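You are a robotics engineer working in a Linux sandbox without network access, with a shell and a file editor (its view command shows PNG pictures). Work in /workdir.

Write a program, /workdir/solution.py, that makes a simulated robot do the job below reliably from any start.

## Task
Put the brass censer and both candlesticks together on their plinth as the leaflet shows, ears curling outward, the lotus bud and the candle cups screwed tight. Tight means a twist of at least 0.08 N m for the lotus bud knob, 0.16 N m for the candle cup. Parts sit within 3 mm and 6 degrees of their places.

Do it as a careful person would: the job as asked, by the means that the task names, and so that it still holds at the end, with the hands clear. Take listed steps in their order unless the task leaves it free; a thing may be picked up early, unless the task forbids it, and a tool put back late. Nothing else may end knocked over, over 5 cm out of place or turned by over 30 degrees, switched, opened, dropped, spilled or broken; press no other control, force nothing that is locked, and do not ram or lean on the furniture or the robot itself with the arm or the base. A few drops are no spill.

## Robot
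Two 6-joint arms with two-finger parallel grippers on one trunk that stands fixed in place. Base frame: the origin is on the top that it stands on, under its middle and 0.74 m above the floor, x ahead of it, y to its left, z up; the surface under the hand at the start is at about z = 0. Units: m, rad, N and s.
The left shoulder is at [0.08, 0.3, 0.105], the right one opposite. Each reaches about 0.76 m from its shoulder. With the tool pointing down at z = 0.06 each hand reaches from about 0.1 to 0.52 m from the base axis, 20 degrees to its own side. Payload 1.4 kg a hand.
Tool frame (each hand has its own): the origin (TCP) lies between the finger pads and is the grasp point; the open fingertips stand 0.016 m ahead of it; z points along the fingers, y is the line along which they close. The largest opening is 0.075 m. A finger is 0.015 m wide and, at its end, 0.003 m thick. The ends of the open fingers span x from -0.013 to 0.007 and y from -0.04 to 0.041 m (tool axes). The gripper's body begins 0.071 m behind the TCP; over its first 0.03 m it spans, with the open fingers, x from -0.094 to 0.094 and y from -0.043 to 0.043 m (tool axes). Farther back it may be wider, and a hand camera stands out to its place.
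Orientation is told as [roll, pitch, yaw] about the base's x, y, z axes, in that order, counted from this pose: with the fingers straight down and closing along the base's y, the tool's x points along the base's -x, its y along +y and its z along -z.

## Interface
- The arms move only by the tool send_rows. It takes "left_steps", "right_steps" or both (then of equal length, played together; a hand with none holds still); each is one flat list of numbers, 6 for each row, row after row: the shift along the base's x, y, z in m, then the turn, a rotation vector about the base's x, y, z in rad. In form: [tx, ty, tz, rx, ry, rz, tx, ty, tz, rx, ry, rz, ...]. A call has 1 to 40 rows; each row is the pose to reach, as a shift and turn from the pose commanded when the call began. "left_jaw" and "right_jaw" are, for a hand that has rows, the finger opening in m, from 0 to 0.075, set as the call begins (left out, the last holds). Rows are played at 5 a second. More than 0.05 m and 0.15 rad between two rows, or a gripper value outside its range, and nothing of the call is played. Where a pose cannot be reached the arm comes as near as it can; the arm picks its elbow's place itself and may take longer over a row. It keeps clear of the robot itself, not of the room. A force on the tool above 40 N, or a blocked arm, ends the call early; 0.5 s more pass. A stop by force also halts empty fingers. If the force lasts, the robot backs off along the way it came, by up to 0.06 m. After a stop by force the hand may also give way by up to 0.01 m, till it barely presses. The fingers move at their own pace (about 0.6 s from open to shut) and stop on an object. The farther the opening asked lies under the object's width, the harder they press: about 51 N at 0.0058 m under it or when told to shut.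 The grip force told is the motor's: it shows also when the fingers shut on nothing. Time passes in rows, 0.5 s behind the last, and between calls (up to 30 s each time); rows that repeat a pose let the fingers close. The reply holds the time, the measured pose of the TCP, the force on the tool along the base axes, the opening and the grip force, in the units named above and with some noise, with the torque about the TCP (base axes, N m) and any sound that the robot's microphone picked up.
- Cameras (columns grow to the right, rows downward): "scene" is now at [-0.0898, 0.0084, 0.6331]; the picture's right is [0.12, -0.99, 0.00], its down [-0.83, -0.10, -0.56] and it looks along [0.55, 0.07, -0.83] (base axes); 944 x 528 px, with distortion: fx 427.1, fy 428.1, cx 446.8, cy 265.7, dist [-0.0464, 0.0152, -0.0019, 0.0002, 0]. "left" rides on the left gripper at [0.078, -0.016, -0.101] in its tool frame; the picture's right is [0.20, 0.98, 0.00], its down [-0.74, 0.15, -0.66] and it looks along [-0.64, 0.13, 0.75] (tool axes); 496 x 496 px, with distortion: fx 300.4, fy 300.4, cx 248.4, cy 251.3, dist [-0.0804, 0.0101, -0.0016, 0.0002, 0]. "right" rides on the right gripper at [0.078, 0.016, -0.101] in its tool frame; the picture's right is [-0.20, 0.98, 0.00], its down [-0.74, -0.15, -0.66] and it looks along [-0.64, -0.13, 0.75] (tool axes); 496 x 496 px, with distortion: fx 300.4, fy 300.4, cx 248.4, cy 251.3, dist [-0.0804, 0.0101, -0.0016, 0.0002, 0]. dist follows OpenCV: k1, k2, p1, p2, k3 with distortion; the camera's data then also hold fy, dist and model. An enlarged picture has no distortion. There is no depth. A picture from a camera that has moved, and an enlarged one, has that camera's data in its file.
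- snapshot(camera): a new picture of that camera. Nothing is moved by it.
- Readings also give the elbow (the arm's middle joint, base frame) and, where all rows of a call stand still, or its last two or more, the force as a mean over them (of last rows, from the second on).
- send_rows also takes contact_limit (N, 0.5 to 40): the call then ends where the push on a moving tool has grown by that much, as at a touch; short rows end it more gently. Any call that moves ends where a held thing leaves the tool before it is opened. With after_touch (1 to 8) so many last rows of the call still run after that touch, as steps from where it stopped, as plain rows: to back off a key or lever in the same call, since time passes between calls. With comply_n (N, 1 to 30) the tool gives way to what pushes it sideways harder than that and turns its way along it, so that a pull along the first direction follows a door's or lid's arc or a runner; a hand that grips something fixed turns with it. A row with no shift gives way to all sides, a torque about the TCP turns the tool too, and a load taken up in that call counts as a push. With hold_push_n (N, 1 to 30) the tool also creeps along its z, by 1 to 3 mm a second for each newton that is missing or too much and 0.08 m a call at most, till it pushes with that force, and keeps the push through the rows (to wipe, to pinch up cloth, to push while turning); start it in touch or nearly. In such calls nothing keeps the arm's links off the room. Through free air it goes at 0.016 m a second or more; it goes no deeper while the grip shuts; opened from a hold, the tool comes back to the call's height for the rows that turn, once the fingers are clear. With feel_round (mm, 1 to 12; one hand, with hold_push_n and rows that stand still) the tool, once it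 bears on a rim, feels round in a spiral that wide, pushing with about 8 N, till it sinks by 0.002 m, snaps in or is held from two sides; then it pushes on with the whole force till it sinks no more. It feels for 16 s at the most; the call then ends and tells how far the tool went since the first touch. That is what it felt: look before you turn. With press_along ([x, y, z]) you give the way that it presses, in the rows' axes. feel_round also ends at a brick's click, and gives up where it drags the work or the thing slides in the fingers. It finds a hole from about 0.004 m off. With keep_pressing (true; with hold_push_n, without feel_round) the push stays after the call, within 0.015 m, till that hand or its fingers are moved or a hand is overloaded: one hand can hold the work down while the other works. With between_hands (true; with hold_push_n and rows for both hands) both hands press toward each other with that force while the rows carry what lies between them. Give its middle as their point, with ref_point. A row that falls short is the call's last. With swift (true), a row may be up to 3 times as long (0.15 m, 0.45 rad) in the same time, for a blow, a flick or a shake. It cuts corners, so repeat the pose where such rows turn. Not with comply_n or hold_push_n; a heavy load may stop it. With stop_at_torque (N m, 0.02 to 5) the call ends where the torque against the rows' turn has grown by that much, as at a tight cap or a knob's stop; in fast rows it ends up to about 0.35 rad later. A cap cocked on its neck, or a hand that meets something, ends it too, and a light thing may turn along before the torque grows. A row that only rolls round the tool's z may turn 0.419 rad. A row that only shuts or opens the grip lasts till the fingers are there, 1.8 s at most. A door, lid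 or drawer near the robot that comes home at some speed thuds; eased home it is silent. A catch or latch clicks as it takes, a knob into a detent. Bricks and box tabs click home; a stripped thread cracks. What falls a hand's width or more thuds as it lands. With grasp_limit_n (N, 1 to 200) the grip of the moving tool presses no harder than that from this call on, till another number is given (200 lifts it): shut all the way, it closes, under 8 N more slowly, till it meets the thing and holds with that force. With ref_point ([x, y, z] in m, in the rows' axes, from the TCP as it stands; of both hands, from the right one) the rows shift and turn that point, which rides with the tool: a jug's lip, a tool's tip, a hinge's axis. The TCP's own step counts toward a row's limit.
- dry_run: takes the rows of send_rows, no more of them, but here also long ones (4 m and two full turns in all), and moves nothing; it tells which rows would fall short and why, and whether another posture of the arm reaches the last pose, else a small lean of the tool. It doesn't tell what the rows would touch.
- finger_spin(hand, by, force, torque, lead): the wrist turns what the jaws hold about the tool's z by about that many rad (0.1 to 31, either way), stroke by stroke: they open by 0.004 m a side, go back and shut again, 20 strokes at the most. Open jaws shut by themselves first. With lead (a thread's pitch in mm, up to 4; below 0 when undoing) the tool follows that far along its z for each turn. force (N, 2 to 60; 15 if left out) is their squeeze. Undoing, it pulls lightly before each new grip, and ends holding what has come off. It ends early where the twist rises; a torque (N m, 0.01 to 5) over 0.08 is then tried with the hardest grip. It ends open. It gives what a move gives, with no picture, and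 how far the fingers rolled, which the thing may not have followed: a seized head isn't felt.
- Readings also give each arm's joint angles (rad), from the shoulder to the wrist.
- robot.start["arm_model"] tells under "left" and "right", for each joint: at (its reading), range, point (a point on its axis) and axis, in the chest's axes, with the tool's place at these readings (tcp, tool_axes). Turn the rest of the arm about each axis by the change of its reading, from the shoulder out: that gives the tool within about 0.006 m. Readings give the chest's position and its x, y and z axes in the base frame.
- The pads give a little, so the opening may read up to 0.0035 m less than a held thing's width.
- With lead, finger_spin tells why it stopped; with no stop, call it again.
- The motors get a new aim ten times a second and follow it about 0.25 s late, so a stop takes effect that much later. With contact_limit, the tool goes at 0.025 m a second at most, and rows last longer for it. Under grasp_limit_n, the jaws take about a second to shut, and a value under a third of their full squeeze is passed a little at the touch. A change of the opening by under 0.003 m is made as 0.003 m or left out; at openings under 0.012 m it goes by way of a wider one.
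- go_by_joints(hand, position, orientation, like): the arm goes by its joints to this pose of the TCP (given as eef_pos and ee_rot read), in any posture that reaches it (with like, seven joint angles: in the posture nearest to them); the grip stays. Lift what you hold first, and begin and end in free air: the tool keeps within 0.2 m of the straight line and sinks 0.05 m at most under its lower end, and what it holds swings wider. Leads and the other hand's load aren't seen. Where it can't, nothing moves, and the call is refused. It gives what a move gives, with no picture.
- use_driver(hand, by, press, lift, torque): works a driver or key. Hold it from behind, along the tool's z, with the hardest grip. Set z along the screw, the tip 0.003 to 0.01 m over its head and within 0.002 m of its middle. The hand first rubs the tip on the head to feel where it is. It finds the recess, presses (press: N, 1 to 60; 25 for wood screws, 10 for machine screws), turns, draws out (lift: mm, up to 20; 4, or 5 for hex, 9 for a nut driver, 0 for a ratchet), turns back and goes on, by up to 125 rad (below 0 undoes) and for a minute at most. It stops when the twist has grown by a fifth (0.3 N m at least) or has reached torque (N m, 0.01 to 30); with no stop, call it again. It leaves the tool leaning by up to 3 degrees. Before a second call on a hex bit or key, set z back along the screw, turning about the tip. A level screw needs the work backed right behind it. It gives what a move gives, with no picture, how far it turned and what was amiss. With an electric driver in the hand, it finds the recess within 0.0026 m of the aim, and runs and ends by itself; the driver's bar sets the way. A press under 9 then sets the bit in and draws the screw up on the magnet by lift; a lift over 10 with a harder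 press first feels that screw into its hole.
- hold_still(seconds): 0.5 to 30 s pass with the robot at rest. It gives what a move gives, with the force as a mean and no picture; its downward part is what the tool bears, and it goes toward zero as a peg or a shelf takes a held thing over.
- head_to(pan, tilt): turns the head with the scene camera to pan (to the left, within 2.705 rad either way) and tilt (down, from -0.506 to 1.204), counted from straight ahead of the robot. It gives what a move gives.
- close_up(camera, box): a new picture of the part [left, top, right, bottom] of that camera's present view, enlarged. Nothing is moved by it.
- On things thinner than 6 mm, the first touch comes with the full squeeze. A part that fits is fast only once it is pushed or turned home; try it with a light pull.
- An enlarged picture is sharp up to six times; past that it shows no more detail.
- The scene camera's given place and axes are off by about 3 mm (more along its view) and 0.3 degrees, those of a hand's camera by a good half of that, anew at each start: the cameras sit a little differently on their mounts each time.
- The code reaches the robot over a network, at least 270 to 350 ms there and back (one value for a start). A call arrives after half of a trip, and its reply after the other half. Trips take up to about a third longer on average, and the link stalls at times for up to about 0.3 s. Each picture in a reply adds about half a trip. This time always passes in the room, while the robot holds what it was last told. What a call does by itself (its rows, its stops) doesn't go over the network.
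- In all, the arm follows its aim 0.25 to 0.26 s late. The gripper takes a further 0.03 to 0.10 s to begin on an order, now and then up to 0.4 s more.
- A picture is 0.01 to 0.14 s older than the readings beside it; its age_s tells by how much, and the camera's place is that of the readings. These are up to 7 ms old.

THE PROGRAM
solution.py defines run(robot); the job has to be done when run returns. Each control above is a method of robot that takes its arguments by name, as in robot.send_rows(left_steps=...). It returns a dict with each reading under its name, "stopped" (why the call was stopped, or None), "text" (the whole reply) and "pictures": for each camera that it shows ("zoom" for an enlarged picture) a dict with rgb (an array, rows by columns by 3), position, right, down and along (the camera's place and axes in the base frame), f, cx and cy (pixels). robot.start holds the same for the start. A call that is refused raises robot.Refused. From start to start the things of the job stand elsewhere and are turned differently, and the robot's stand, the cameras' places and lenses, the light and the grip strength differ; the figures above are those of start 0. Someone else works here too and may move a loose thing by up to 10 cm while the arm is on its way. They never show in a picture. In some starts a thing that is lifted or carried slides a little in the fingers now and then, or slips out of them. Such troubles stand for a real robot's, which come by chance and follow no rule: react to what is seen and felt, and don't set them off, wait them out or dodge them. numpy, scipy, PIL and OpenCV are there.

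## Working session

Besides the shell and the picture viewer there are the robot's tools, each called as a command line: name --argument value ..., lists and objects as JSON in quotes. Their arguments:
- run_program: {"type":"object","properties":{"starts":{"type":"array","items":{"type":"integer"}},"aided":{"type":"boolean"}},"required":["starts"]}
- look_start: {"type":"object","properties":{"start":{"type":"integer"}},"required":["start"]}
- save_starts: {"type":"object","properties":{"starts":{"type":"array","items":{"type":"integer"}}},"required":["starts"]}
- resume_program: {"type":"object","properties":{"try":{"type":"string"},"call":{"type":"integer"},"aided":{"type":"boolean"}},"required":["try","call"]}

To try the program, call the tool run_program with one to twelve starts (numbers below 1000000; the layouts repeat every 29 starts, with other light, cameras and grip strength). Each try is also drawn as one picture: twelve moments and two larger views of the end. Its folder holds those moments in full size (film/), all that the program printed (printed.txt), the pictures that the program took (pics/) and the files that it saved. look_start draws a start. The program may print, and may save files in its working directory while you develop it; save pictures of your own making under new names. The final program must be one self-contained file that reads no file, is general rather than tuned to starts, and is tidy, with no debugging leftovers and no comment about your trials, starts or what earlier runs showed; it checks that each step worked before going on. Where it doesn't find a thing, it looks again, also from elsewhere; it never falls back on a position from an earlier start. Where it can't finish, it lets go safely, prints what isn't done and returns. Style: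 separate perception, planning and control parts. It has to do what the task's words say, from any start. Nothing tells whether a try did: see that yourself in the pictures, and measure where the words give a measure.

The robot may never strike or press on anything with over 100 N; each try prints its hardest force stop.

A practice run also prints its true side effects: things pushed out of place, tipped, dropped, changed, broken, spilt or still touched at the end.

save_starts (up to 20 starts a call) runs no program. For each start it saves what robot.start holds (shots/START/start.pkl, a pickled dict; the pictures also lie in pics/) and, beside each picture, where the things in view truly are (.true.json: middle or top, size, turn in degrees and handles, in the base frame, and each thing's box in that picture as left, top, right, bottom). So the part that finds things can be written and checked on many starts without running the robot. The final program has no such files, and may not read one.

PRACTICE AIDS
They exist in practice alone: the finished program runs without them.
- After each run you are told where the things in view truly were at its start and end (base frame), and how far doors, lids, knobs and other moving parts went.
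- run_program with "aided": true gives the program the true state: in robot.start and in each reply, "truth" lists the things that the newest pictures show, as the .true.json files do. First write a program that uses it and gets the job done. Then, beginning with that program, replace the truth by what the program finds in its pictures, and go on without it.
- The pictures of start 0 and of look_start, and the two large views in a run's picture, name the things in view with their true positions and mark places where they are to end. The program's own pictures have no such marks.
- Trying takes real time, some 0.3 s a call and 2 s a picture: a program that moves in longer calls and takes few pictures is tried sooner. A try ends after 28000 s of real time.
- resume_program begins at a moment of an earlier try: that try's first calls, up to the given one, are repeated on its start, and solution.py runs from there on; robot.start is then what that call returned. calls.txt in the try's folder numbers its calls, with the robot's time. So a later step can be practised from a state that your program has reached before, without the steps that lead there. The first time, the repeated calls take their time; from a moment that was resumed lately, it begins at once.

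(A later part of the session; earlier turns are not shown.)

View /tmp/m1.png

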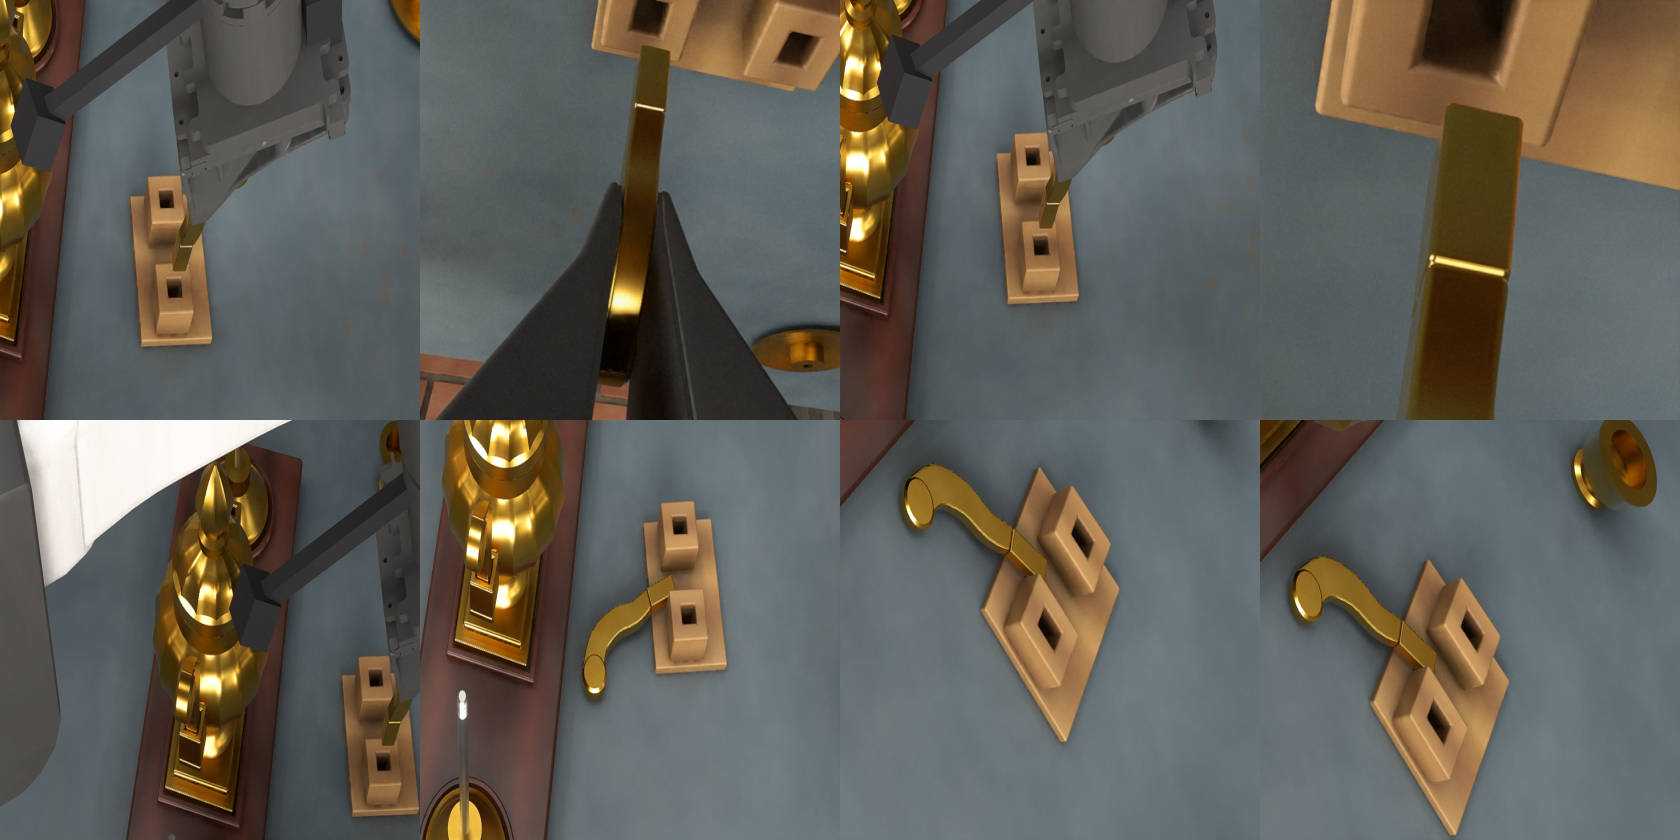

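```bash
cd /workdir && md5sum solution.py dev/final_039.py && wc -l solution.py && ls src dev | head -100 && cat runs/039_start174/printed.txt | tail -40
```

```text
de17a50112722ed2c94f5e0c4400c8f7  solution.py
de17a50112722ed2c94f5e0c4400c8f7  dev/final_039.py
3523 solution.py
dev:
an.py
an2.py
ba.py
cal_test.py
carve.py
carve_show.py
cov_stat.py
cov_test.py
e1.py
ed.py
few.py
final.sh
final_034.py
final_036.py
final_039.py
fit_test.py
kin.py
lg.sh
lib.py
mk.sh
mont.py
off.py
ofl.py
plan_ck.py
plan_test.py
r1.py
rec.py
refine.py
replay.py
s1.py
s2.py
s3.py
selfc.py
servo.py
sl.sh
slides.py
src_025
src_027
src_028
src_030
src_032
src_033
src_034
src_035
src_039
sv.py
t1.py
t2.py
t3.py
t4.py
t5.py
tolid.py
tour.py
tr.py
unused.py

src:
00_head.py
10_arm.py
20_shapes.py
21_parts.py
22_hand.py
23_scene.py
30_view.py
35_fit.py
40_find.py
50_plan.py
55_grasp.py
56_planner.py
60_drive.py
70_look.py
75_hands.py
80_job.py
Setback: the censer bowl slipped out of the fingers.
Setback: the censer ear slipped out of the fingers.
Setback: no hand can get at the censer ear.
Setback: no hand can get at the censer ear.
Setback: no hand can get at the censer ear.
Setback: no hand can get at the censer ear.
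Setback: no hand can get at the censer ear.
Setback: no hand can get at the censer ear.
Setback: no hand can get at the censer ear.
Setback: no hand can get at the censer ear.
Setback: no hand can get at the censer ear.
Setback: no hand can get at the censer ear.
Setback: no hand can get at the censer ear.
Setback: no hand can get at the censer ear.
Setback: no hand can get at the censer ear.
Setback: no hand can get at the censer ear.
Setback: no hand can get at the censer ear.
Setback: no hand can get at the censer ear.
Setback: no hand can get at the censer ear.
Setback: no hand can get at the censer ear.
Setback: no hand can get at the censer ear.
Setback: no hand can get at the censer ear.
Setback: no hand can get at the censer ear.
Stopped: no hand can get at the censer ear. Not done: censer ear not in place, fluted stem not in place, fluted stem not in place, drip pan not in place, drip pan not in place, plain neck not in place, plain neck not in place, candle cup not in place, candle cup not in place.
```

```bash
cd /workdir && grep -n "^def \|^class \|^# ---\|^# ==" solution.py | head -300
```

```text
31:class Trouble(Exception):
35:# =============================================================================
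37:# =============================================================================
39:def shift(x=0.0, y=0.0, z=0.0):
45:def turn(axis, angle):
57:def make_pose(rotation, position):
63:def inverse(pose):
71:def apply(pose, points):
79:def rotation_of(vector):
83:def nudge(pose, step):
88:def difference(pose, origin):
94:def norm(vectors):
98:def unit(vectors):
102:def wrap(angle):
106:def yaw_of(pose):
110:def lean_of(pose):
114:def standing(x, y, z=0.0, yaw=0.0):
121:def tool_pose(position, heading, tilt):
126:# =============================================================================
128:# =============================================================================
142:class Arm:
290:# =============================================================================
292:# =============================================================================
294:class Piece:
324:def lathe(profile, look="brass", give=0.0, sides=40):
331:def block(xs, ys, zs, look="brass", give=0.0):
337:def plate(outline, thickness):
342:class Shape:
435:class Hold:
463:def bar(rungs, thickness):
468:def disc(x, z, radius, thickness):
473:def rounded_board(length, width, bottom, top, radius, count):
544:def solid(*layers):
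549:def strut(start, end, width):
558:def finger(sign):
571:def palm(sign):
592:def hand_bodies(side, tool, width):
596:def robot_bodies(side, frames, width):
601:# =============================================================================
603:# =============================================================================
605:class Body:
624:def post_under(part):
631:class Seat:
693:def leaflet_steps(plinth):
706:class Grip:
725:class Scene:
805:# =============================================================================
807:# =============================================================================
809:def told_pose(picture):
815:class View:
893:def level_grid(xs, ys, step, height):
899:def white_balance(view):
908:def past_fingers(view):
916:def find_features(view):
925:def match_features(first, second):
944:def track_features(views):
978:class Rig:
1098:# =============================================================================
1100:# =============================================================================
1107:def spread(*values):
1112:def lever(frame, point):
1119:def tint(rgb, look):
1129:def hulls_of(view, body):
1140:def paint(mask, hulls):
1147:def silhouette(view, bodies):
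1156:def hidden(eye, points, bodies, margin=0.0):
1174:class Outline:
1221:def tint_slopes(view, look, shrink):
1233:def best_shift(view, outline, reach, shrink=None):
1250:def rod_shift(view, pixels, normals, reach):
1266:def rough_edges(view, outline, reach, offsets, weights):
1276:def edges_near(view, outline, reach):
1300:def fit_bodies(bodies, views, others=(), reach=0.004):
1381:# =============================================================================
1383:# =============================================================================
1390:def table_coloured(rgb):
1394:def grown(mask, pixels):
1398:def find_plinth(view, arms):
1417:def find_leaflet(landmarks, rng):
1439:def brass_blobs(view, known):
1460:def well_seen(view, points, blockers):
1470:def usual_rests(shape):
1477:class Cover:
1497:def apart(shape, poses, pose):
1502:def in_hand(grip, tool, pose, doubt, sinking):
1510:def as_before(grip, tool):
1517:def as_slid(grip, tool, cover):
1537:class Sighting:
1566:def brass_mask(view, body):
1572:def likely_bodies(view, place, radius, guesses, known):
1610:def brass_shown(view, bodies, others):
1624:def settle_on(view, body, known):
1639:def spun(body, angle):
1644:def identify(view, place, radius, guesses, known):
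1655:def merged(bodies, frame):
1662:def table_plane(points, spreads):
1672:# =============================================================================
1674:# =============================================================================
1681:def gaps_between(movers, bodies):
1701:def hand_movers(side, tools, width):
1710:def clearance(arm, q, width, obstacles, grip=None, brushed=(), floor=0.0, post=POST_BODY):
1735:class Router:
1828:def waypoints_near(arm, postures, count, rng):
1837:def waypoints_between(arm, ends, count, wildness, rng):
1852:def folded_waypoints(arm, ends, count, rng):
1860:# =============================================================================
1862:# =============================================================================
1871:def strain(arm, q, gaps, strict=1.0):
1878:def clockwise(costs, steps):
1883:class Spot:
1981:class Grasp:
1988:def direct_grasp(arms, source, target):
1999:def cheapest(choices):
2003:class Stroke:
2010:def best_stroke(arm, spot, press, longest):
2035:class Handover:
2042:def hand_gaps(pairs):
2058:def free_grasps(shape, side):
2070:def roomy_pairs(givings, takings, room, rng):
2078:def handovers(arms, givings, takings, things, room, rng):
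2103:# =============================================================================
2105:# =============================================================================
2107:def parked(arm):
2113:def best_lookout(arm, lens, mount, eye, places, weights, scene, rng):
2133:def best_watch(arm, lens, mount, width, subjects, things, rival, busy, floor, rng):
2161:class Move:
2168:class Planner:
2349:# =============================================================================
2351:# =============================================================================
2353:def line_between(start, end, speed):
2361:def step_sizes(poses):
2367:class Driver:
2574:class Mover:
2658:# =============================================================================
2660:# =============================================================================
2662:class Lookout:
3042:# =============================================================================
3044:# =============================================================================
3046:class Hands:
3407:# =============================================================================
3409:# =============================================================================
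3411:class Job:
3513:def run(robot):
```

```bash
cd /workdir && cat src/21_parts.py src/23_scene.py
```

```text
def rounded_board(length, width, bottom, top, radius, count):
    """A board with rounded edges, in count pieces along x."""
    layers = ((0, 2, 1), (2, 0, 1), (2, 2, 0), (0.85, 0.85, 0.42))
    boxes = [block(length - a * radius, width - b * radius, (bottom + c * radius, top - c * radius))[0]
             for a, b, c in layers]
    corners = np.concatenate([box.corners for box in boxes])
    cuts = np.linspace(-length / 2, length / 2, count + 1) * MM
    return [Piece(np.c_[np.clip(corners[:, 0], *span), corners[:, 1:]], "wood") for span in zip(cuts, cuts[1:])]


PLINTH_TOP = 20.5 * MM
RING_OFFSET = 131.7 * MM
SOCKET_OFFSET = 52.5 * MM
PITCH = 1 * MM
SWAY = 5.0

PLINTH = Shape("plinth", rounded_board(360, 110, 8, 20.5, 2.3, 7) + block(334, 70, (20.5, 25), "wood", None), np.pi)
STAND = Shape("censer stand",
              block(80, 56, (0, 7.5)) + block(66.8, 44.6, (7.5, 12.5))
              + lathe([(20.4, 12.5), (13.3, 22), (12, 28), (13.9, 36), (22, 43), (22, 45)])
              + block(23.8, 13.4, (45, 55)),
              np.pi, 0.37, [Hold((0, 0, 44), 44, 13)])
BOWL = Shape("censer bowl",
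             block(37, 31, (0, 10))
             + lathe([(21, 10), (27.1, 15), (35.8, 20), (42.4, 31), (43.5, 38), (42.6, 47), (35.4, 58), (25, 65)],
                     give=0.02)
             + lathe([(27.9, 65), (27.9, 75)])
             + block((43, 61.4), 15.7, (28, 51.5)) + block((-61.4, -43), 15.7, (28, 51.5)),
             np.pi, 0.55, [Hold((0, 0, 70), 55.8, 3.5)])
LID = Shape("censer lid",
            lathe([(23, 0), (23, 7), (28.5, 7), (28.5, 15)])
            + lathe([(28.5, 15), (24.6, 20.4), (19.3, 26.4), (14.9, 30.3), (10, 32)], give=0.02)
            + lathe([(10, 32), (10, 35), (3, 35), (3, 42), (2, 43)]),
            0, 0.15, [Hold((0, 0, 13), 57, 4)])
KNOB = Shape("lotus bud",
             lathe([(10.5, 0), (10.5, 3), (7, 6), (7, 9)])
             + lathe([(7, 9), (11.4, 14), (12, 19), (10.2, 27), (5, 35), (0.9, 40)], give=0.04),
             0, 0.05, [Hold((0, 0, 18), 24, 8)])
EAR = Shape("censer ear",
            block(9.5, 8, (0, 23.5)) + disc(20.2, 75.8, 9.5, 8)
            + bar([(-4.8, 23.5, 4.8, 23.5), (-3, 36, 8.2, 37), (-5, 52, 7.6, 51), (-3.6, 63, 9.7, 59),
                   (0.3, 72.5, 12.4, 64), (7, 79.2, 15, 65.9), (14.5, 84, 18, 67.5)], 7.6),
            2 * np.pi, 0.06,
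            [Hold((2.4, 0, 36), 8, 7, 180), Hold((2, 0, 55), 8, 9, 180, 0.2), Hold((20, 0, 75.5), 10, 8, 180, 1.0),
             Hold((2, 0, 38), 12.5, 5, 180, 1.5, True), Hold((1.5, 0, 49), 13, 6, 180, 1.7, True),
             Hold((1.5, 0, 49), 13, 2.5, 180, 4.0, True), Hold((0, 0, 12), 8, 6, 180, 1.0),
             Hold((0, 0, 15), 9.5, 2.5, 180, 2.4, True)])
FOOT = Shape("candlestick foot",
             lathe([(29.2, 0), (29.2, 6.2), (11.4, 24.5), (11.4, 35.7)])
             + lathe([(3, 35.7), (3, 147), (2, 148)], "steel"),
             0, 0.27, [Hold((0, 0, z), 6, 12) for z in (70, 100, 125)] + [Hold((0, 0, 30), 23, 4, cost=0.5)])
STEM = Shape("fluted stem",
             lathe([(13.5, 0), (13.5, 3), (10.2, 5.8)])
             + lathe([(10.2, 5.8), (16.5, 12), (17.8, 18), (17.4, 24), (14.6, 31), (9.4, 40.8)], give=0.03)
             + lathe([(9.4, 40.8), (9.4, 44.4), (12, 47), (12, 50)]),
             0, 0.16, [Hold((0, 0, 48.5), 24, 9), Hold((0, 0, 20), 35.6, 7, cost=0.6)])
PAN = Shape("drip pan", lathe([(28, 0), (40, 4.2), (40, 6.2), (11.5, 6.2), (11.5, 16)]),
            0, 0.15, [Hold((0, 0, 11), 23, 4)])
NECK = Shape("plain neck",
             lathe([(12.5, 0), (12.5, 3), (8.5, 6), (8.5, 16), (11.5, 19), (8.5, 22), (8.5, 32),
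                    (12.5, 35), (12.5, 38)]),
             0, 0.08, [Hold((0, 0, 36.5), 25, 13), Hold((0, 0, 21), 24, 7, cost=0.6)])
CUP = Shape("candle cup", lathe([(11.5, 0), (11.5, 3), (9, 5), (9, 8.5), (13.5, 13.5), (13.7, 28), (17, 32), (17, 34)]),
            0, 0.08, [Hold((0, 0, 33), 34, 12), Hold((0, 0, 26), 33, 7, cost=0.6)])
TENON = Shape("tenon", block(8, 6.5, (3, 18)))
EAR_POST = Shape("ear block", block(56, 32, (0, 5), "wood") + block(25, 24, (5, 26), "wood"), np.pi)
POST, SLIM_POST = (Shape("camera post", lathe([(66, 0), (66, 34)], "robot", None, 12)
                         + block((-76, half), 2 * half, (30, 700), "robot", None)) for half in (41, 35))
PARTS = (STAND, BOWL, LID, KNOB, EAR, FOOT, STEM, PAN, NECK, CUP)


# =============================================================================
# Models: the state of the work
# =============================================================================

class Body:
    """A shape at a pose, with the covariance of that pose; for a body in a hand, of its pose in that hand."""

    hand, times_taken = None, 0

    def __init__(self, shape, pose, doubt=None):
        self.shape, self.pose, self.doubt = shape, pose, doubt
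        self.shown = self.support = self.evidence = 0.0
        self.borne_out = np.zeros(0)

    @property
    def middle(self):
        return apply(self.pose, self.shape.middle)

    @property
    def box(self):
        return apply(self.pose, self.shape.box)


def post_under(part):
    """The piece of the ear block that a part stands in, as a list of one or none."""
    if part.shape is not EAR or lean_of(part.pose) > 15 * DEG or part.pose[2, 3] > 15 * MM:
        return []
    return [Body(EAR_POST, standing(*part.pose[:2, 3], 0, yaw_of(part.pose)))]


class Seat:
    """A place for a part: on the part in a base seat, or with no base on the table.

    entry is how far the part goes into or onto its base, the last of it by a thread, if any.
    twist (N m) is how tight it is screwed.
    """

    def __init__(self, shape, base=None, offset=np.eye(4), entry=0.0, thread=0.0, twist=0.0):
        self.shape, self.base, self.offset, self.entry = shape, base, offset, entry
        self.thread, self.twist = thread, twist
        self.part, self.tight = None, False
        self.refusals = self.tightenings = 0

    @property
    def pose(self):
        return self.raised(0.0)

    def raised(self, height):
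        return (self.base.part.pose if self.base else np.eye(4)) @ shift(z=height) @ self.offset

    @property
    def play(self):
        """How far off a part may be and still go in."""
        return 1.4 * MM if self.base and self.base.shape is PLINTH else 0.8 * MM

    def taps(self):
        """Where to try a part in turn: at the middle, then around it; farther out after the seat has refused it."""
        count, radius = ((4, 1.4), (6, 2.4), (8, 3.3))[self.refusals % 3]
        ring = turn(2, 2 * np.pi * np.arange(count) / count)[:, :2, 0] * radius * self.play
        return [(0, 0), (0, 0), *ring[::2], *ring[1::2]]

    @property
    def is_socket(self):
        return self.base is not None and self.shape is EAR

    @property
    def sway(self):
        """How far the part may lean (rad) for each m that it is still to go down."""
        return SWAY * self.is_socket

    @property
    def done(self):
        return self.part is not None and (self.tight or not self.twist)

    def rests_on(self, other):
        return self is other or (self.base is not None and self.base.rests_on(other))

    def error(self, part):
        """How far a part is from this seat: sideways, in height, and in angle."""
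        local = inverse(self.pose) @ part.pose
        period = self.shape.period
        yaw = abs((yaw_of(local) + period / 2) % period - period / 2) if period else 0.0
        return norm(local[:2, 3]), local[2, 3], max(lean_of(local), yaw)

    def takes(self, part):
        """Whether a part sits here; a screwed one may still be at the start of its thread."""
        aside, height, angle = self.error(part)
        upright = lean_of(part.pose) < (2.2 if self.base.shape is PLINTH else 5) * DEG
        highest = 2.2 * MM + max(self.thread, 1.8 * MM * (self.base.shape is FOOT))
        return aside < 5 * MM and -3 * MM < height < highest and angle < 6 * DEG and upright


def leaflet_steps(plinth):
    """The seats of the finished set, in the steps that the leaflet shows."""
    feet = [Seat(FOOT, plinth, shift(sign * RING_OFFSET, 0, PLINTH_TOP), 5 * MM) for sign in (-1, 1)]
    stand = Seat(STAND, plinth, shift(z=PLINTH_TOP), 5 * MM)
    bowl = Seat(BOWL, stand, shift(z=45 * MM), 10 * MM)
    lid = Seat(LID, bowl, shift(z=68 * MM), 7 * MM)
    knob = Seat(KNOB, lid, shift(z=35 * MM), 8 * MM, 6.2 * MM, 0.08)
    ears = [Seat(EAR, bowl, turn(2, side) @ shift(SOCKET_OFFSET, 0, 29.5 * MM), 22 * MM) for side in (0, np.pi)]
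    on_rods = [[Seat(shape, foot, shift(z=height * MM), FOOT.high[2] - height * MM, *screw) for foot in feet]
               for shape, height, *screw in ((STEM, 35.7), (PAN, 85.7), (NECK, 101.7), (CUP, 139.7, 4.2 * MM, 0.16))]
    return [[stand], feet, [bowl], [lid], [knob], ears] + on_rods


class Grip:
    """A part in one hand: the hold that it is gripped by, and its pose in the tool's frame.

    anchor is that pose as it was best measured since the part last slid, and anchored_by how well.
    """

    anchor, anchored_by = None, 0

    def __init__(self, side, part, hold, pose):
        self.side, self.part, self.hold, self.pose = side, part, hold, pose

    @property
    def bite(self):
        """How far the part reaches in between the pads."""
        x, y, z = apply(self.pose, self.part.shape.clusters[0][2]).T
        inward = np.min([FINGER_END - z, 7 * MM - x, x + 7 * MM + 0.8 * (FINGER_END - z)], 0)
        return inward[abs(y) > self.hold.width / 2 - 2.5 * MM].max(initial=0.0)


class Scene:
    """What is known of the things on the table."""

    def __init__(self):
        self.plinth = Seat(PLINTH)
        self.steps = leaflet_steps(self.plinth)
        self.seats = sum(self.steps, [])
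        self.loose, self.fixtures, self.grip = [], [], None
        self.table = None

    def note_table(self):
        """Takes the area between the things found and the robot's stand as sure to be table."""
        points = [body.middle[:2] for body in self.things()] + [(0, 0.3), (0, -0.3)]
        self.table = ConvexHull(points).equations

    def parts(self):
        """All parts that are known, wherever they are."""
        return self.loose + [seat.part for seat in self.seats if seat.part] + ([self.grip.part] if self.grip else [])

    def things(self, without=()):
        """Everything known that stands on the table."""
        bodies = self.loose + self.fixtures + [seat.part for seat in [self.plinth] + self.seats if seat.part]
        return [body for body in sum(map(post_under, self.loose), bodies) if body not in without]

    def shortage(self, shape):
        return sum(seat.shape is shape for seat in self.seats) - sum(part.shape is shape for part in self.parts())

    def missing(self):
        return [shape for shape in PARTS if self.shortage(shape) > 0]

    def floor(self):
        """How high a hand has to stay for parts whose places are not known."""
        return max((shape.high[2] for shape in self.missing()), default=0.0)

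    def pending(self):
        """The unfinished seats of the first unfinished step."""
        steps = ([seat for seat in step if not seat.done] for step in self.steps)
        return next((step for step in steps if step), [])

    def stack(self, base):
        """The parts in a seat and on top of it."""
        return [seat.part for seat in [self.plinth] + self.seats if seat.part and seat.rests_on(base)]

    def carry(self, seat, change):
        """Moves a seat's part by a change in the base frame, with the censer or candlestick that it belongs to."""
        root = seat
        while root.base not in (None, self.plinth):
            root = root.base
        for part in self.stack(root):
            part.pose = nudge(part.pose, difference(change @ part.pose, part.pose))

    def spin(self, seat, angle):
        """Turns a seat's part about its axis, with all that belongs to it."""
        self.carry(seat, seat.part.pose @ turn(2, angle) @ inverse(seat.part.pose))

    def askew(self, part):
        """How far a part is turned out of line with the plinth."""
        return wrap(2 * yaw_of(inverse(self.plinth.part.pose) @ part.pose)) / 2

    def fill(self, seat, part):
        """Notes that a part sits in a seat."""
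        self.forget(part)
        if seat.base is None:
            self.loose.append(part)
            return
        local = inverse(seat.pose) @ part.pose
        play = local[:2, 3] * (seat.base is self.plinth)
        seat.part, part.pose = part, seat.pose @ standing(*play, max(local[2, 3], 0) * (seat.twist > 0), yaw_of(local))

    def forget(self, part):
        """Notes that a part, and all that sat on it, is no longer where it was."""
        self.loose = [body for body in self.loose if body is not part]
        if self.grip and self.grip.part is part:
            self.grip = None
        for base in [seat for seat in self.seats if seat.part is part]:
            for seat in self.seats:
                if seat.rests_on(base):
                    seat.part = None
```

```bash
cd /workdir && cat src/55_grasp.py src/56_planner.py
```

```text
# =============================================================================
# Planning: grasps
# =============================================================================

LEAST_GAP = 4 * MM
JOINT_MARGIN = 0.035
BACK_OFF = 40 * MM
HOVER = 8 * MM
AZIMUTH_STEP = AZIMUTHS[1]


def strain(arm, q, gaps, strict=1.0):
    """A cost that grows as gaps get narrow and joints near their ends."""
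    margin = arm.margin(q)
    cost = (6 * MM / np.maximum(gaps, MM)) ** 2 + 0.04 / np.maximum(margin, 0.01) + 0.1 * q[..., 5] ** 2
    return np.where((gaps >= strict * LEAST_GAP) & (margin >= strict * JOINT_MARGIN), cost, np.inf)


def clockwise(costs, steps):
    """For each azimuth (the last axis), the costs of it and of the next steps clockwise."""
    return np.array([np.roll(costs, step, -1) for step in range(steps + 1)])


class Spot:
    """A pose that a part is taken from or put at, with what each arm can do there.

    The part goes straight up from it by rise. others gives for each side the bodies of the
    other arm. At a seat the part may be turned to any way in which it looks the same, and
    the hand must be able to give a screwed part its first turn. shunned are the hands and tool
    poses with which something went wrong before. strict scales the gaps and margins asked for;
    when it is low, less room is left around the camera post too.
    """

    def __init__(self, shape, pose, rise, things, others, seat=None, part=None, shunned=(), strict=1.0):
        self.shape, self.pose, self.rise, self.seat, self.part = shape, pose, rise, seat, part
        self.shunned, self.strict, self.post = shunned, strict, POST_BODY if strict > 0.5 else SLIM_POST_BODY
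        self.brushed = [body for body in things if body.shape.holds and norm(body.pose[:2, 3] - pose[:2, 3]) < 0.01]
        self.obstacles = {side: [b for b in things if b not in self.brushed] + others[side] for side in SIDES}
        self.screwed, self.snug = bool(seat and seat.twist), bool(part and post_under(part))
        every = max(1, round(shape.period / AZIMUTH_STEP)) if seat else len(AZIMUTHS)
        self.turns = np.arange(0, len(AZIMUTHS), every)
        self.tables = {}

    def gaps(self, arm, q, hold, opened):
        width = hold.width if not opened else hold.parting if self.seat else hold.opening
        own = [Body(self.shape, self.pose)] * opened
        obstacles = self.obstacles[arm.side] + own * hold.slanted
        return clearance(arm, q, width, obstacles, brushed=self.brushed + own, post=self.post)

    def stages(self, arm, hold, tools):
        """Tool poses on the way to and from the part, each with whether the hand is open there.

        The shut hand goes straight up, and the open hand backs off along its fingers, in the last stage all the way.
        """
        sway = self.seat.sway if self.seat else 0.0
        heights = np.r_[self.rise, np.arange(0.02, self.rise - 0.005, 0.025), [0.0] * bool(sway)]
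        shut = [(arm.eased(shift(z=up) @ tools, self.pose[:3, 3] + up * UP, sway * up), False) for up in heights]
        opened = [(arm.eased(tools @ shift(z=-back), apply(self.pose, hold.point), sway * back), True)
                  for back in (0, BACK_OFF / 2, BACK_OFF)]
        return opened[:2] + shut + opened[2:]

    def costs(self, arm, hold, tools, strict=1.0):
        """Cost of taking or leaving the part with each tool pose; inf where it can't be done."""
        stages = self.stages(arm, hold, tools)
        costs = np.where((tools[:, 2, 2] < -0.2) & (not (self.snug and hold.slanted)), 0.0, np.inf)
        for poses, _ in stages[:3]:
            live = np.flatnonzero(costs < np.inf)
            costs[live[arm.margin(arm.backward(poses[live])) < -0.1]] = np.inf
        for poses, opened in stages:
            live, own = np.flatnonzero(costs < np.inf), np.full(len(costs), np.inf)
            q = arm.solve(poses[live], rounds=2)
            reached = arm.margin(q) >= 0
            if reached.any():
                own[live[reached]] = strain(arm, q[reached], self.gaps(arm, q[reached], hold, opened), strict)
            costs = np.maximum(costs, np.minimum(own, 3) if poses is stages[-1][0] else own)
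        weight = np.cross(self.pose[:3, :3] @ (self.shape.centre - hold.point), self.shape.mass * GRAVITY * UP)
        costs += np.nan_to_num(10 * abs(tools[:, :3, 1] @ weight))
        if self.seat:
            mirror = [1, arm.sign, 1]
            sight = unit(apply(inverse(tools), self.pose[:3, 3]) - LENS * mirror) @ (LENS_AXIS * mirror)
            costs += np.nan_to_num(np.arccos(np.minimum(sight, 1)) / (27 * DEG)) ** 6
        for side, tool in self.shunned:
            if side == arm.side:
                apart = norm(tools[:, :3, 3] - tool[:3, 3])
                costs += 1.0 * (apart < 0.04) + 3 * (apart + 0.05 * abs(tools - tool)[:, :3, :3].max((1, 2)) < 0.03)
        return costs

    def with_first_turn(self, costs):
        """Costs by azimuth, with those of going on clockwise from there if the part is screwed."""
        if not self.screwed:
            return costs
        return np.min([clockwise(costs, steps).max(0) + extra for steps, extra in ((2, 3), (4, 0.4), (7, 0))], 0)

    def table(self, arm):
        """Cost of each grasp, by hold, lean and azimuth."""
        if arm.side not in self.tables:
            costs = np.array([hold.cost + self.costs(arm, hold, (self.pose @ grasps).reshape(-1, 4, 4), self.strict)
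                              for hold, grasps in zip(self.shape.holds, self.shape.grasps)])
            costs = self.with_first_turn(costs.reshape(self.shape.grasps.shape[:3]))
            self.tables[arm.side] = (np.min([np.roll(costs, -k, 2) for k in self.turns], 0)
                                     + 0.25 * (LEANS[:, None] - 27 * DEG) ** 2)
        return self.tables[arm.side]

    def grasp(self, side, costs, flat_index):
        index = np.unravel_index(flat_index, costs.shape)
        return Grasp(side, self.shape.holds[index[0]], self.shape.grasps[index], costs[index])

    def grasps(self, arm):
        """All grasps that work here."""
        costs = self.table(arm)
        return [self.grasp(arm.side, costs, index) for index in np.flatnonzero(np.isfinite(costs))]

    def spin_for(self, arm, grip):
        """The best turn of a gripped part here, and how far the hand can go on clockwise; None if none works."""
        costs = self.costs(arm, grip.hold, self.pose @ turn(2, AZIMUTHS) @ inverse(grip.pose), strict=0.4)
        reach = np.cumprod(np.isfinite(clockwise(costs, 8)), 0).sum(0) - 1
        total = self.with_first_turn(costs)
        best = self.turns[total[self.turns].argmin()]
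        return (AZIMUTHS[best], reach[best] * AZIMUTH_STEP) if np.isfinite(total[best]) else None


class Grasp:
    """A way for one hand to grip a part; pose is the tool's in the part's frame."""

    def __init__(self, side, hold, pose, cost=0.0):
        self.side, self.hold, self.pose, self.cost = side, hold, pose, cost


def direct_grasp(arms, source, target):
    """The cheapest grasp that serves at both spots; None if there is none."""
    grasps = []
    for side, arm in arms.items():
        near = max(norm(spot.pose[:2, 3] - arm.base[:2]) for spot in (source, target)) < 0.74
        if near and np.isfinite(source.table(arm)).any():
            costs = source.table(arm) + target.table(arm)
            grasps.append(source.grasp(side, costs, costs.argmin()))
    return cheapest(grasps)


def cheapest(choices):
    return min((c for c in choices if c and np.isfinite(c.cost)), key=lambda choice: choice.cost, default=None)


class Stroke:
    """A way to turn a seated part: a grasp at azimuth 0, and the azimuths to come in at, begin at and end at."""

    def __init__(self, grasp, entry, begin, end, cost):
        self.grasp, self.entry, self.begin, self.end, self.cost = grasp, entry, begin, end, cost


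def best_stroke(arm, spot, press, longest):
    """The best stroke of one arm that can press down with press (N), of longest steps at most."""
    hold, grasps = spot.shape.holds[0], spot.shape.grasps[0]
    tools = (spot.pose @ grasps).reshape(-1, 4, 4)
    q = arm.solve(tools, rounds=2)
    live = np.flatnonzero((arm.margin(q) > 0) & (tools[:, 2, 2] < -0.2))
    if not len(live):
        return None
    q = q[live]
    aims = q + arm.lead(q, np.zeros(3), -press * UP)
    robot = [body for body in spot.obstacles[arm.side] if body.shape.look == "robot"]
    pressable = (arm.margin(aims) > 0.015) & (clearance(arm, aims, hold.width, robot) > 2 * LEAST_GAP)
    costs = np.full(len(tools), np.inf)
    costs[live] = np.where(pressable, strain(arm, q, spot.gaps(arm, q, hold, True)), np.inf)
    costs, entries = costs.reshape(grasps.shape[:2]), spot.costs(arm, hold, tools).reshape(grasps.shape[:2])
    strokes = []
    for steps in range(2, longest + 1):
        ways_in = clockwise(entries, steps)
        total = clockwise(costs, steps).max(0) + 0.3 * ways_in.min(0) + 2 * LEANS[:, None] ** 2 + 25 / steps
        lean, begin = np.unravel_index(total.argmin(), total.shape)
        azimuths = (begin - np.array([ways_in[:, lean, begin].argmin(), 0, steps])) * AZIMUTH_STEP
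        strokes.append(Stroke(Grasp(arm.side, hold, grasps[lean, 0]), *azimuths, total.min()))
    return cheapest(strokes)


class Handover:
    """A part passes from one hand to the other, with the giving tool at a pose in the air."""

    def __init__(self, giving, taking, tool, cost):
        self.giving, self.taking, self.tool, self.cost = giving, taking, tool, cost


def hand_gaps(pairs):
    """Least gaps between two hands at one part, as the second comes in and shuts, and the first leaves."""
    gaps = np.empty(len(pairs))
    for holds in {(a.hold, b.hold) for a, b in pairs}:
        chosen = [i for i, (a, b) in enumerate(pairs) if (a.hold, b.hold) == holds]
        first, second = (np.array([pairs[i][k].pose for i in chosen]) for k in (0, 1))
        giver, taker = pairs[0][0].side, pairs[0][1].side
        stages = [stage for back in (shift(), shift(z=-BACK_OFF / 2), shift(z=-BACK_OFF))
                  for stage in ((first, holds[0].width, second @ back, holds[1].opening),
                                (first @ back, holds[0].opening, second, holds[1].width))]
        stages += [(first, holds[0].width, second, holds[1].width)]
        gaps[chosen] = np.min([gaps_between(sum(hand_movers(taker, b, b_width), []), hand_bodies(giver, a, a_width))
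                               for a, a_width, b, b_width in stages], 0)
    return gaps


def free_grasps(shape, side):
    """All grasps of a part in the air in which only the fingertips come near it."""
    grasps = []
    for hold, poses in zip(shape.holds, shape.grasps):
        poses = poses[:, hold.fits].reshape(-1, 4, 4)
        hands = [hand_movers(side, poses @ shift(z=-back), hold.opening) for back in (0, BACK_OFF / 2)]
        gaps = np.min([gaps_between(tips * hold.slanted + rest, [Body(shape, shift())]) for tips, rest in hands], 0)
        grasps += [Grasp(side, hold, pose, hold.cost + (6 * MM / gap) ** 2)
                   for pose, gap in zip(poses, gaps) if gap > LEAST_GAP]
    return grasps


def roomy_pairs(givings, takings, room, rng):
    """Some pairs of grasps that leave room (m) between the hands, with their costs; the cheapest first."""
    pairs = list(itertools.product(givings, takings))
    pairs = [pairs[i] for i in rng.permutation(len(pairs))[:1000]]
    return sorted([(a, b, a.cost + b.cost + (10 * MM / gap) ** 2) for (a, b), gap in zip(pairs, hand_gaps(pairs))
                   if gap > room], key=lambda pair: pair[2])


def handovers(arms, givings, takings, things, room, rng):
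    """Some handovers that work, from giving grasps to taking ones."""
    pairs = roomy_pairs(givings, takings, room, rng)[:60]
    if not pairs:
        return []
    giver, taker = arms[pairs[0][0].side], arms[pairs[0][1].side]
    q = rng.uniform([0.3, -0.7, 0.9, -0.6, 0.5, -1.8], [1.4, 0.6, 2.4, 1.4, 2.6, 1.8], (30000, 6))
    tools = giver.forward(q)
    q = q[(abs(tools[:, :3, 3] - [0.33, 0, 0.28]) < [0.1, 0.13, 0.06]).all(1) & (tools[:, 2, 2] < 0.2)]
    which = rng.integers(0, len(pairs), len(q))
    tools = giver.frames(q, giver.true_links)[6]
    reaching = tools @ np.array([inverse(a.pose) @ b.pose for a, b, _ in pairs])[which]
    margins = np.min([arm.margin(arm.solve(poses @ shift(z=-back), rounds=1))
                      for arm, poses in ((giver, tools), (taker, reaching)) for back in (0, BACK_OFF)], 0)
    costs = np.array([cost for _, _, cost in pairs])[which] + 0.3 / np.maximum(margins, 1e-3) + reaching[:, 2, 2]
    kept = [i for i in np.argsort(costs)[:80] if margins[i] > 0.12]
    if not kept:
        return []
    q, other = q[kept], taker.solve(reaching[kept], rounds=2)
    for arm, own, far_arm, far in ((giver, q, taker, other), (taker, other, giver, q)):
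        limbs = robot_bodies(far_arm.side, far_arm.frames(far, far_arm.true_links), 0.0)[3:]
        costs[kept] += strain(arm, own, clearance(arm, own, 0.03, things + limbs) / 3)
    return [Handover(*pairs[which[i]][:2], tools[i], costs[i]) for i in kept if np.isfinite(costs[i])]


# =============================================================================
# Planning: the next move
# =============================================================================

def parked(arm):
    """Joint angles with the hand out to its side, above all parts."""
    heading = 1.3 * arm.sign
    return arm.backward(tool_pose([*arm.base[:2] + 0.34 * turn(2, heading)[:2, 0], 0.27], heading, 0.7))


def best_lookout(arm, lens, mount, eye, places, weights, scene, rng):
    """The raised posture in which the head (at eye) and the hand's camera see the most weight of places.

    Returns that weight, the posture, and the weight of each place as the head sees it.
    """
    q = rng.uniform([-2.2, -1.2, 0.8, 0, 0.3, -1.9], [2.2, 0.9, 2.9, 1.45, 2.8, 1.9], (6000, 6))
    tools = arm.forward(q)
    q = q[(abs(tools[:, 2, 3] - scene.floor() - 0.1) < 0.06) & (tools[:, 2, 2] < -0.5) & (tools[:, 0, 3] > 0)]
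    q = q[arm.margin(q) > 0.08][:400]
    q = q[clearance(arm, q, WIDE_OPEN, scene.things(), floor=scene.floor()) > 0.025][:150]
    lens, choices = copy.copy(lens), [(0.0, parked(arm), weights)]
    for angles in q:
        frames = arm.true_frames(angles)
        bodies, lens.pose = robot_bodies(arm.side, frames, WIDE_OPEN), frames[6] @ mount
        by_head = weights * ~hidden(eye, places, bodies, 8 * MM)
        seen = np.maximum(0.7 * by_head, weights * well_seen(lens, places, bodies[3:])).sum()
        choices.append((seen, angles, by_head))
    return max(choices, key=lambda choice: choice[0])


def best_watch(arm, lens, mount, width, subjects, things, rival, busy, floor, rng):
    """The posture in which an idle hand's camera best shows some bodies; None if none does.

    It is to look level, and across the sight of the other hand's camera at rival. busy has the
    other arm's bodies in each posture that it is to take; the first is the one to see past.
    """
    point = subjects[0].pose[:3, 3]
    q = rng.uniform([-1.5, -1.0, 0.6, -0.6, 0.3, -1.9], [2.4, 1.3, 2.8, 1.45, 2.8, 1.9], (40000, 6))
    tools = arm.forward(q)
    local, sights = apply(inverse(tools @ mount), point), point - apply(tools, mount[:3, 3])
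    merits = (norm(np.cross(unit(sights), unit(point - rival))) * norm(unit(sights)[:, :2])
              / (1 + (norm(sights) / 0.45) ** 4))
    merits *= ((norm(local[:, :2]) < 0.6 * local[:, 2]) & (norm(tools[:, :2, 3] - point[:2]) > 0.13)
               & (tools[:, 2, 3] > 0.1) & (tools[:, 2, 2] < -0.3) & (tools[:, 0, 3] > 0.05) & (arm.margin(q) > 0.08))
    kept = np.argsort(-merits * rng.uniform(0.3, 1, len(q)))[:400]
    kept = kept[merits[kept] > 0]
    kept = kept[clearance(arm, q[kept], width, things + subjects + sum(busy, []), floor=floor) > 0.034][:40]
    choices = [(0.03, None)]
    for index in kept:
        frames = arm.true_frames(q[index])
        view = lens.zoomed(frames[6] @ mount, point, 0.16)
        others = subjects + things + busy[0] + robot_bodies(arm.side, frames, width)[:3]
        outlines = [Outline(view, body, [other for other in others if other is not body], 120) for body in subjects]
        shares = [min(1.0, 1.4 * len(outline) / outline.whole) for outline in outlines]
        choices.append((merits[index] * shares[0] * shares[1] ** 0.5, q[index]))
    return max(choices, key=lambda choice: choice[0])[1]


class Move:
    """A part is taken with a grasp, to go to a seat; with no seat, to a place where it lies better."""

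    def __init__(self, part, grasp, seat, cost=0.0):
        self.part, self.grasp, self.seat, self.cost, self.tries = part, grasp, seat, cost, 0


class Planner:
    """Chooses which part goes next, with which hand and grasp, and by what way."""

    EASY, HARD, DETOUR = 7.0, 13.0, 3.0

    def __init__(self, arms, scene, rng):
        self.arms, self.scene, self.rng = arms, scene, rng
        self.shunned, self.missed = [], collections.Counter()

    @contextlib.contextmanager
    def trying(self, side, tool):
        """Shuns a hand's tool pose from now on if there is trouble with it."""
        self.shunned.append((side, tool))
        yield
        self.shunned.pop()

    @contextlib.contextmanager
    def trying_in_air(self, hold):
        """Makes a hold dearer for handovers from now on if there is trouble with it."""
        self.missed[hold] += 1
        yield
        self.missed[hold] -= 1

    def in_air(self, grasps):
        """The grasps that reach far enough around a part to take it from the other hand."""
        return [Grasp(grasp.side, grasp.hold, grasp.pose, grasp.cost + 2 * self.missed[grasp.hold])
                for grasp in grasps if grasp.hold.depth > 3 * MM]

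    def spot(self, shape, pose, rise, without=(), **details):
        others = {OTHER[side]: robot_bodies(side, arm.frames(parked(arm)), WIDE_OPEN)
                  for side, arm in self.arms.items()}
        return Spot(shape, pose, rise, self.scene.things(without), others, shunned=self.shunned, **details)

    def source(self, part, strict=1.0):
        spot = self.spot(part.shape, part.pose, 35 * MM, [part], part=part, strict=strict)
        spot.rise = max([spot.rise] + [body.box[:, 2].max() - part.pose[2, 3] + HOVER for body in spot.brushed])
        return spot

    def target(self, seat, without=(), strict=1.0):
        return self.spot(seat.shape, seat.pose, seat.entry + HOVER, without, seat=seat, strict=strict)

    def blocks(self, part, seat):
        """Whether a loose part is in the way of what goes into a seat."""
        poses = np.array([seat.raised(height) for height in np.linspace(0, seat.entry + HOVER, 4)])
        return gaps_between([(poses, seat.shape.clusters[0], 0.0)], [part]).min() < 2 * MM

    def next_move(self, seats):
        """The first move toward filling one of the seats, which all take the same shape."""
        parts = [part for part in self.scene.loose if part.shape is seats[0].shape]
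        for part in self.scene.loose:
            if blocked := [seat for seat in seats if self.blocks(part, seat)]:
                parts, seats = [part], [seat for seat in blocked if seat.shape is part.shape]
        if not parts:
            raise Trouble(f"no {seats[0].shape.name} is to be seen")
        sources, target = [self.source(part) for part in parts], functools.cache(self.target)
        pairs = [(source, target(seat, (source.part,) * int(norm(source.pose[:2, 3] - seat.pose[:2, 3]) < 0.16)))
                 for source in sources for seat in seats]
        direct = {pair: direct_grasp(self.arms, *pair) for pair in pairs}
        cost = {(a, b): direct[a, b].cost if direct[a, b] else 20 + 5 * norm(a.pose[:3, 3] - b.pose[:3, 3])
                for a, b in pairs}

        def with_twin(pair):
            twin_costs = [cost[a, b] for a, b in pairs if a is not pair[0] and b.seat is not pair[1].seat]
            return 1.001 * cost[pair] + sum(twin_costs)

        moves = []
        for source, target in sorted(pairs, key=with_twin):
            grasp = direct[source, target]
            moves.append(grasp and Move(source.part, grasp, target.seat, grasp.cost))
            if not grasp or grasp.cost > self.EASY:
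                moves.append(self.by_relay(source, target))
                if not moves[-1] or moves[-1].cost > self.HARD:
                    moves.append(self.by_handover(source, target))
            if (move := cheapest(moves)) and move.cost < self.HARD:
                return move
        move = cheapest(moves + [self.out_of_a_corner(part, seats) for part in parts])
        if not move:
            raise Trouble(f"no hand can get at the {parts[0].shape.name}")
        return move

    def out_of_a_corner(self, part, seats):
        """A move that only sees to getting hold of a part, however narrowly."""
        source = self.source(part, 0.35)
        grasps = [grasp for arm in self.arms.values() for grasp in source.grasps(arm)]
        seat = min(seats, key=lambda seat: norm(seat.pose[:2, 3] - part.pose[:2, 3]), default=None)
        extra = self.HARD * (1 + part.times_taken + source.snug)
        return cheapest([Move(part, grasp, seat, grasp.cost + extra + self.rng.random()) for grasp in grasps])

    def by_relay(self, source, target):
        """A move to a place on the table where the part stands, or lies as now, and can be gripped anew."""
        if source.shape is EAR:
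            return None
        users = [[arm for arm in self.arms.values() if np.isfinite(spot.table(arm)).any()] for spot in (source, target)]
        lying = [rest for rest in source.shape.rests if abs(rest[2, 2] - source.pose[2, 2]) < 0.1 < 1 - abs(rest[2, 2])]
        places, best = self.free_places(source.part, users)[:10] if all(users) else (), None
        for rest, place in itertools.product([np.eye(4)] + lying[:1], places):
            for pose in source.shape.turned(rest, 60 * DEG):
                seat = Seat(source.shape, offset=shift(*place) @ pose)
                first = direct_grasp(self.arms, source, self.target(seat, [source.part]))
                second = first and direct_grasp(self.arms, self.spot(source.shape, seat.pose, 35 * MM, [source.part]),
                                                target)
                if second:
                    best = cheapest([best, Move(source.part, first, seat, first.cost + second.cost + self.DETOUR)])
            if best and best.cost < self.EASY + self.DETOUR:
                break
        return best

    @staticmethod
    def ways_to_pass(part, ways):
        """The bud leaves little room for two hands, so it is passed only when setting it down has not helped."""
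        return ways if part.shape is not KNOB or part.times_taken > 2 else []

    def by_handover(self, source, target):
        """A move that passes the part from hand to hand, once if that will do."""
        things = self.scene.things([source.part])
        for way in self.ways_to_pass(source.part, [self.pass_once] + [self.pass_twice] * 2):
            handovers = [way(source.grasps(arm), target, things, 2 * LEAST_GAP) for arm in self.arms.values()]
            if handover := cheapest(handovers):
                return Move(source.part, handover.giving, target.seat, handover.cost + self.DETOUR)
        return None

    def handover(self, grip, seat):
        """The next handover that the gripped part needs to reach a seat; None if repeated draws find none."""
        givings, things = [Grasp(grip.side, grip.hold, inverse(grip.pose))], self.scene.things()
        targets = self.target(seat), self.target(seat, strict=0.6)
        ways = self.ways_to_pass(grip.part, [self.pass_once] * 3 + [self.pass_twice] * 4)
        return next(filter(None, (way(givings, target, things, LEAST_GAP) for target in targets for way in ways)), None)

    def pass_once(self, givings, target, things, room):
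        """The best handover from one of a hand's grasps to one that serves at the target."""
        takings = self.in_air(target.grasps(self.arms[OTHER[givings[0].side]])) if givings else []
        return cheapest(handovers(self.arms, givings, takings, things, room, self.rng))

    def pass_twice(self, givings, target, things, room):
        """The best handover after which the part can be handed back in a grasp that serves at the target."""
        takings = self.in_air(target.grasps(self.arms[givings[0].side])) if givings else []
        if not takings:
            return None
        pairs = roomy_pairs(givings, self.in_air(free_grasps(target.shape, OTHER[givings[0].side])), room, self.rng)
        between = list(dict.fromkeys(taking for _, taking, _ in pairs))
        onward = handovers(self.arms, between, takings, things, 2 * LEAST_GAP, self.rng)
        between = [Grasp(back.giving.side, back.giving.hold, back.giving.pose, back.cost) for back in onward]
        return cheapest(handovers(self.arms, givings, between, things, room, self.rng))

    def free_places(self, part, users):
        """Places on the table with room for a part, well apart; first those handy to an arm of each group."""
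        places = level_grid((0.05, 0.52), (-0.7, 0.7), 0.02, 0.0).reshape(-1, 3)
        places = places[(places[:, :2] @ self.scene.table[:, :2].T + self.scene.table[:, 2]).max(1) < 0]
        room = np.min([body.shape.distance(apply(inverse(body.pose), places + 0.015 * UP))
                       for body in self.scene.things([part]) + [POST_BODY]], 0) - part.shape.high[0]
        costs = (0.03 / np.maximum(room, MM)) ** 2
        for arms in users:
            costs += np.min([((norm(places[:, :2] - arm.base[:2]) - 0.35) / 0.15) ** 4 for arm in arms], 0)
        chosen = []
        for index in np.argsort(costs):
            if room[index] > 0.012 and all(norm(places[index] - other) > 0.05 for other in chosen):
                chosen.append(places[index])
        return chosen

    def place_to_rest(self, grip):
        """A seat on the table where the gripped part can be left: as it stands or lies, or else as it is held."""
        shape, arm = grip.part.shape, self.arms[grip.side]
        places = self.free_places(grip.part, [[arm], [arm], [self.arms[OTHER[grip.side]]]])[:12]
        held = [tool_pose([0, 0, 0], 0, tilt) @ turn(2, roll) @ grip.pose
                for tilt in (0, 0.5, 1) for roll in (0, 1.5, -1.5)]
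        held = [shift(*-apply(pose, shape.centre)[:2], -apply(pose, shape.corners)[:, 2].min()) @ pose for pose in held]
        lying, held = (sorted(rests, key=lambda rest: apply(rest, shape.centre)[2]) for rests in (shape.rests, held))
        rests = lying[:2] + [np.eye(4)] if shape is EAR else [np.eye(4)] + lying[:2]
        for rest, place in itertools.product(rests + held, places):
            for pose in self.rng.permutation(shape.turned(rest, 30 * DEG)):
                seat = Seat(shape, offset=shift(*place) @ pose)
                room = gaps_between([(seat.pose[None], shape.clusters[0], 0.0)], self.scene.things())[0]
                if room > 0.01 and self.target(seat).spin_for(arm, grip):
                    return seat
        raise Trouble(f"there is no place to set the {shape.name} down")

    def stroke(self, seat, press, longest):
        spot = self.spot(seat.shape, seat.pose, 0.0, [seat.part])
        return cheapest([best_stroke(arm, spot, press, longest) for arm in self.arms.values()])
```

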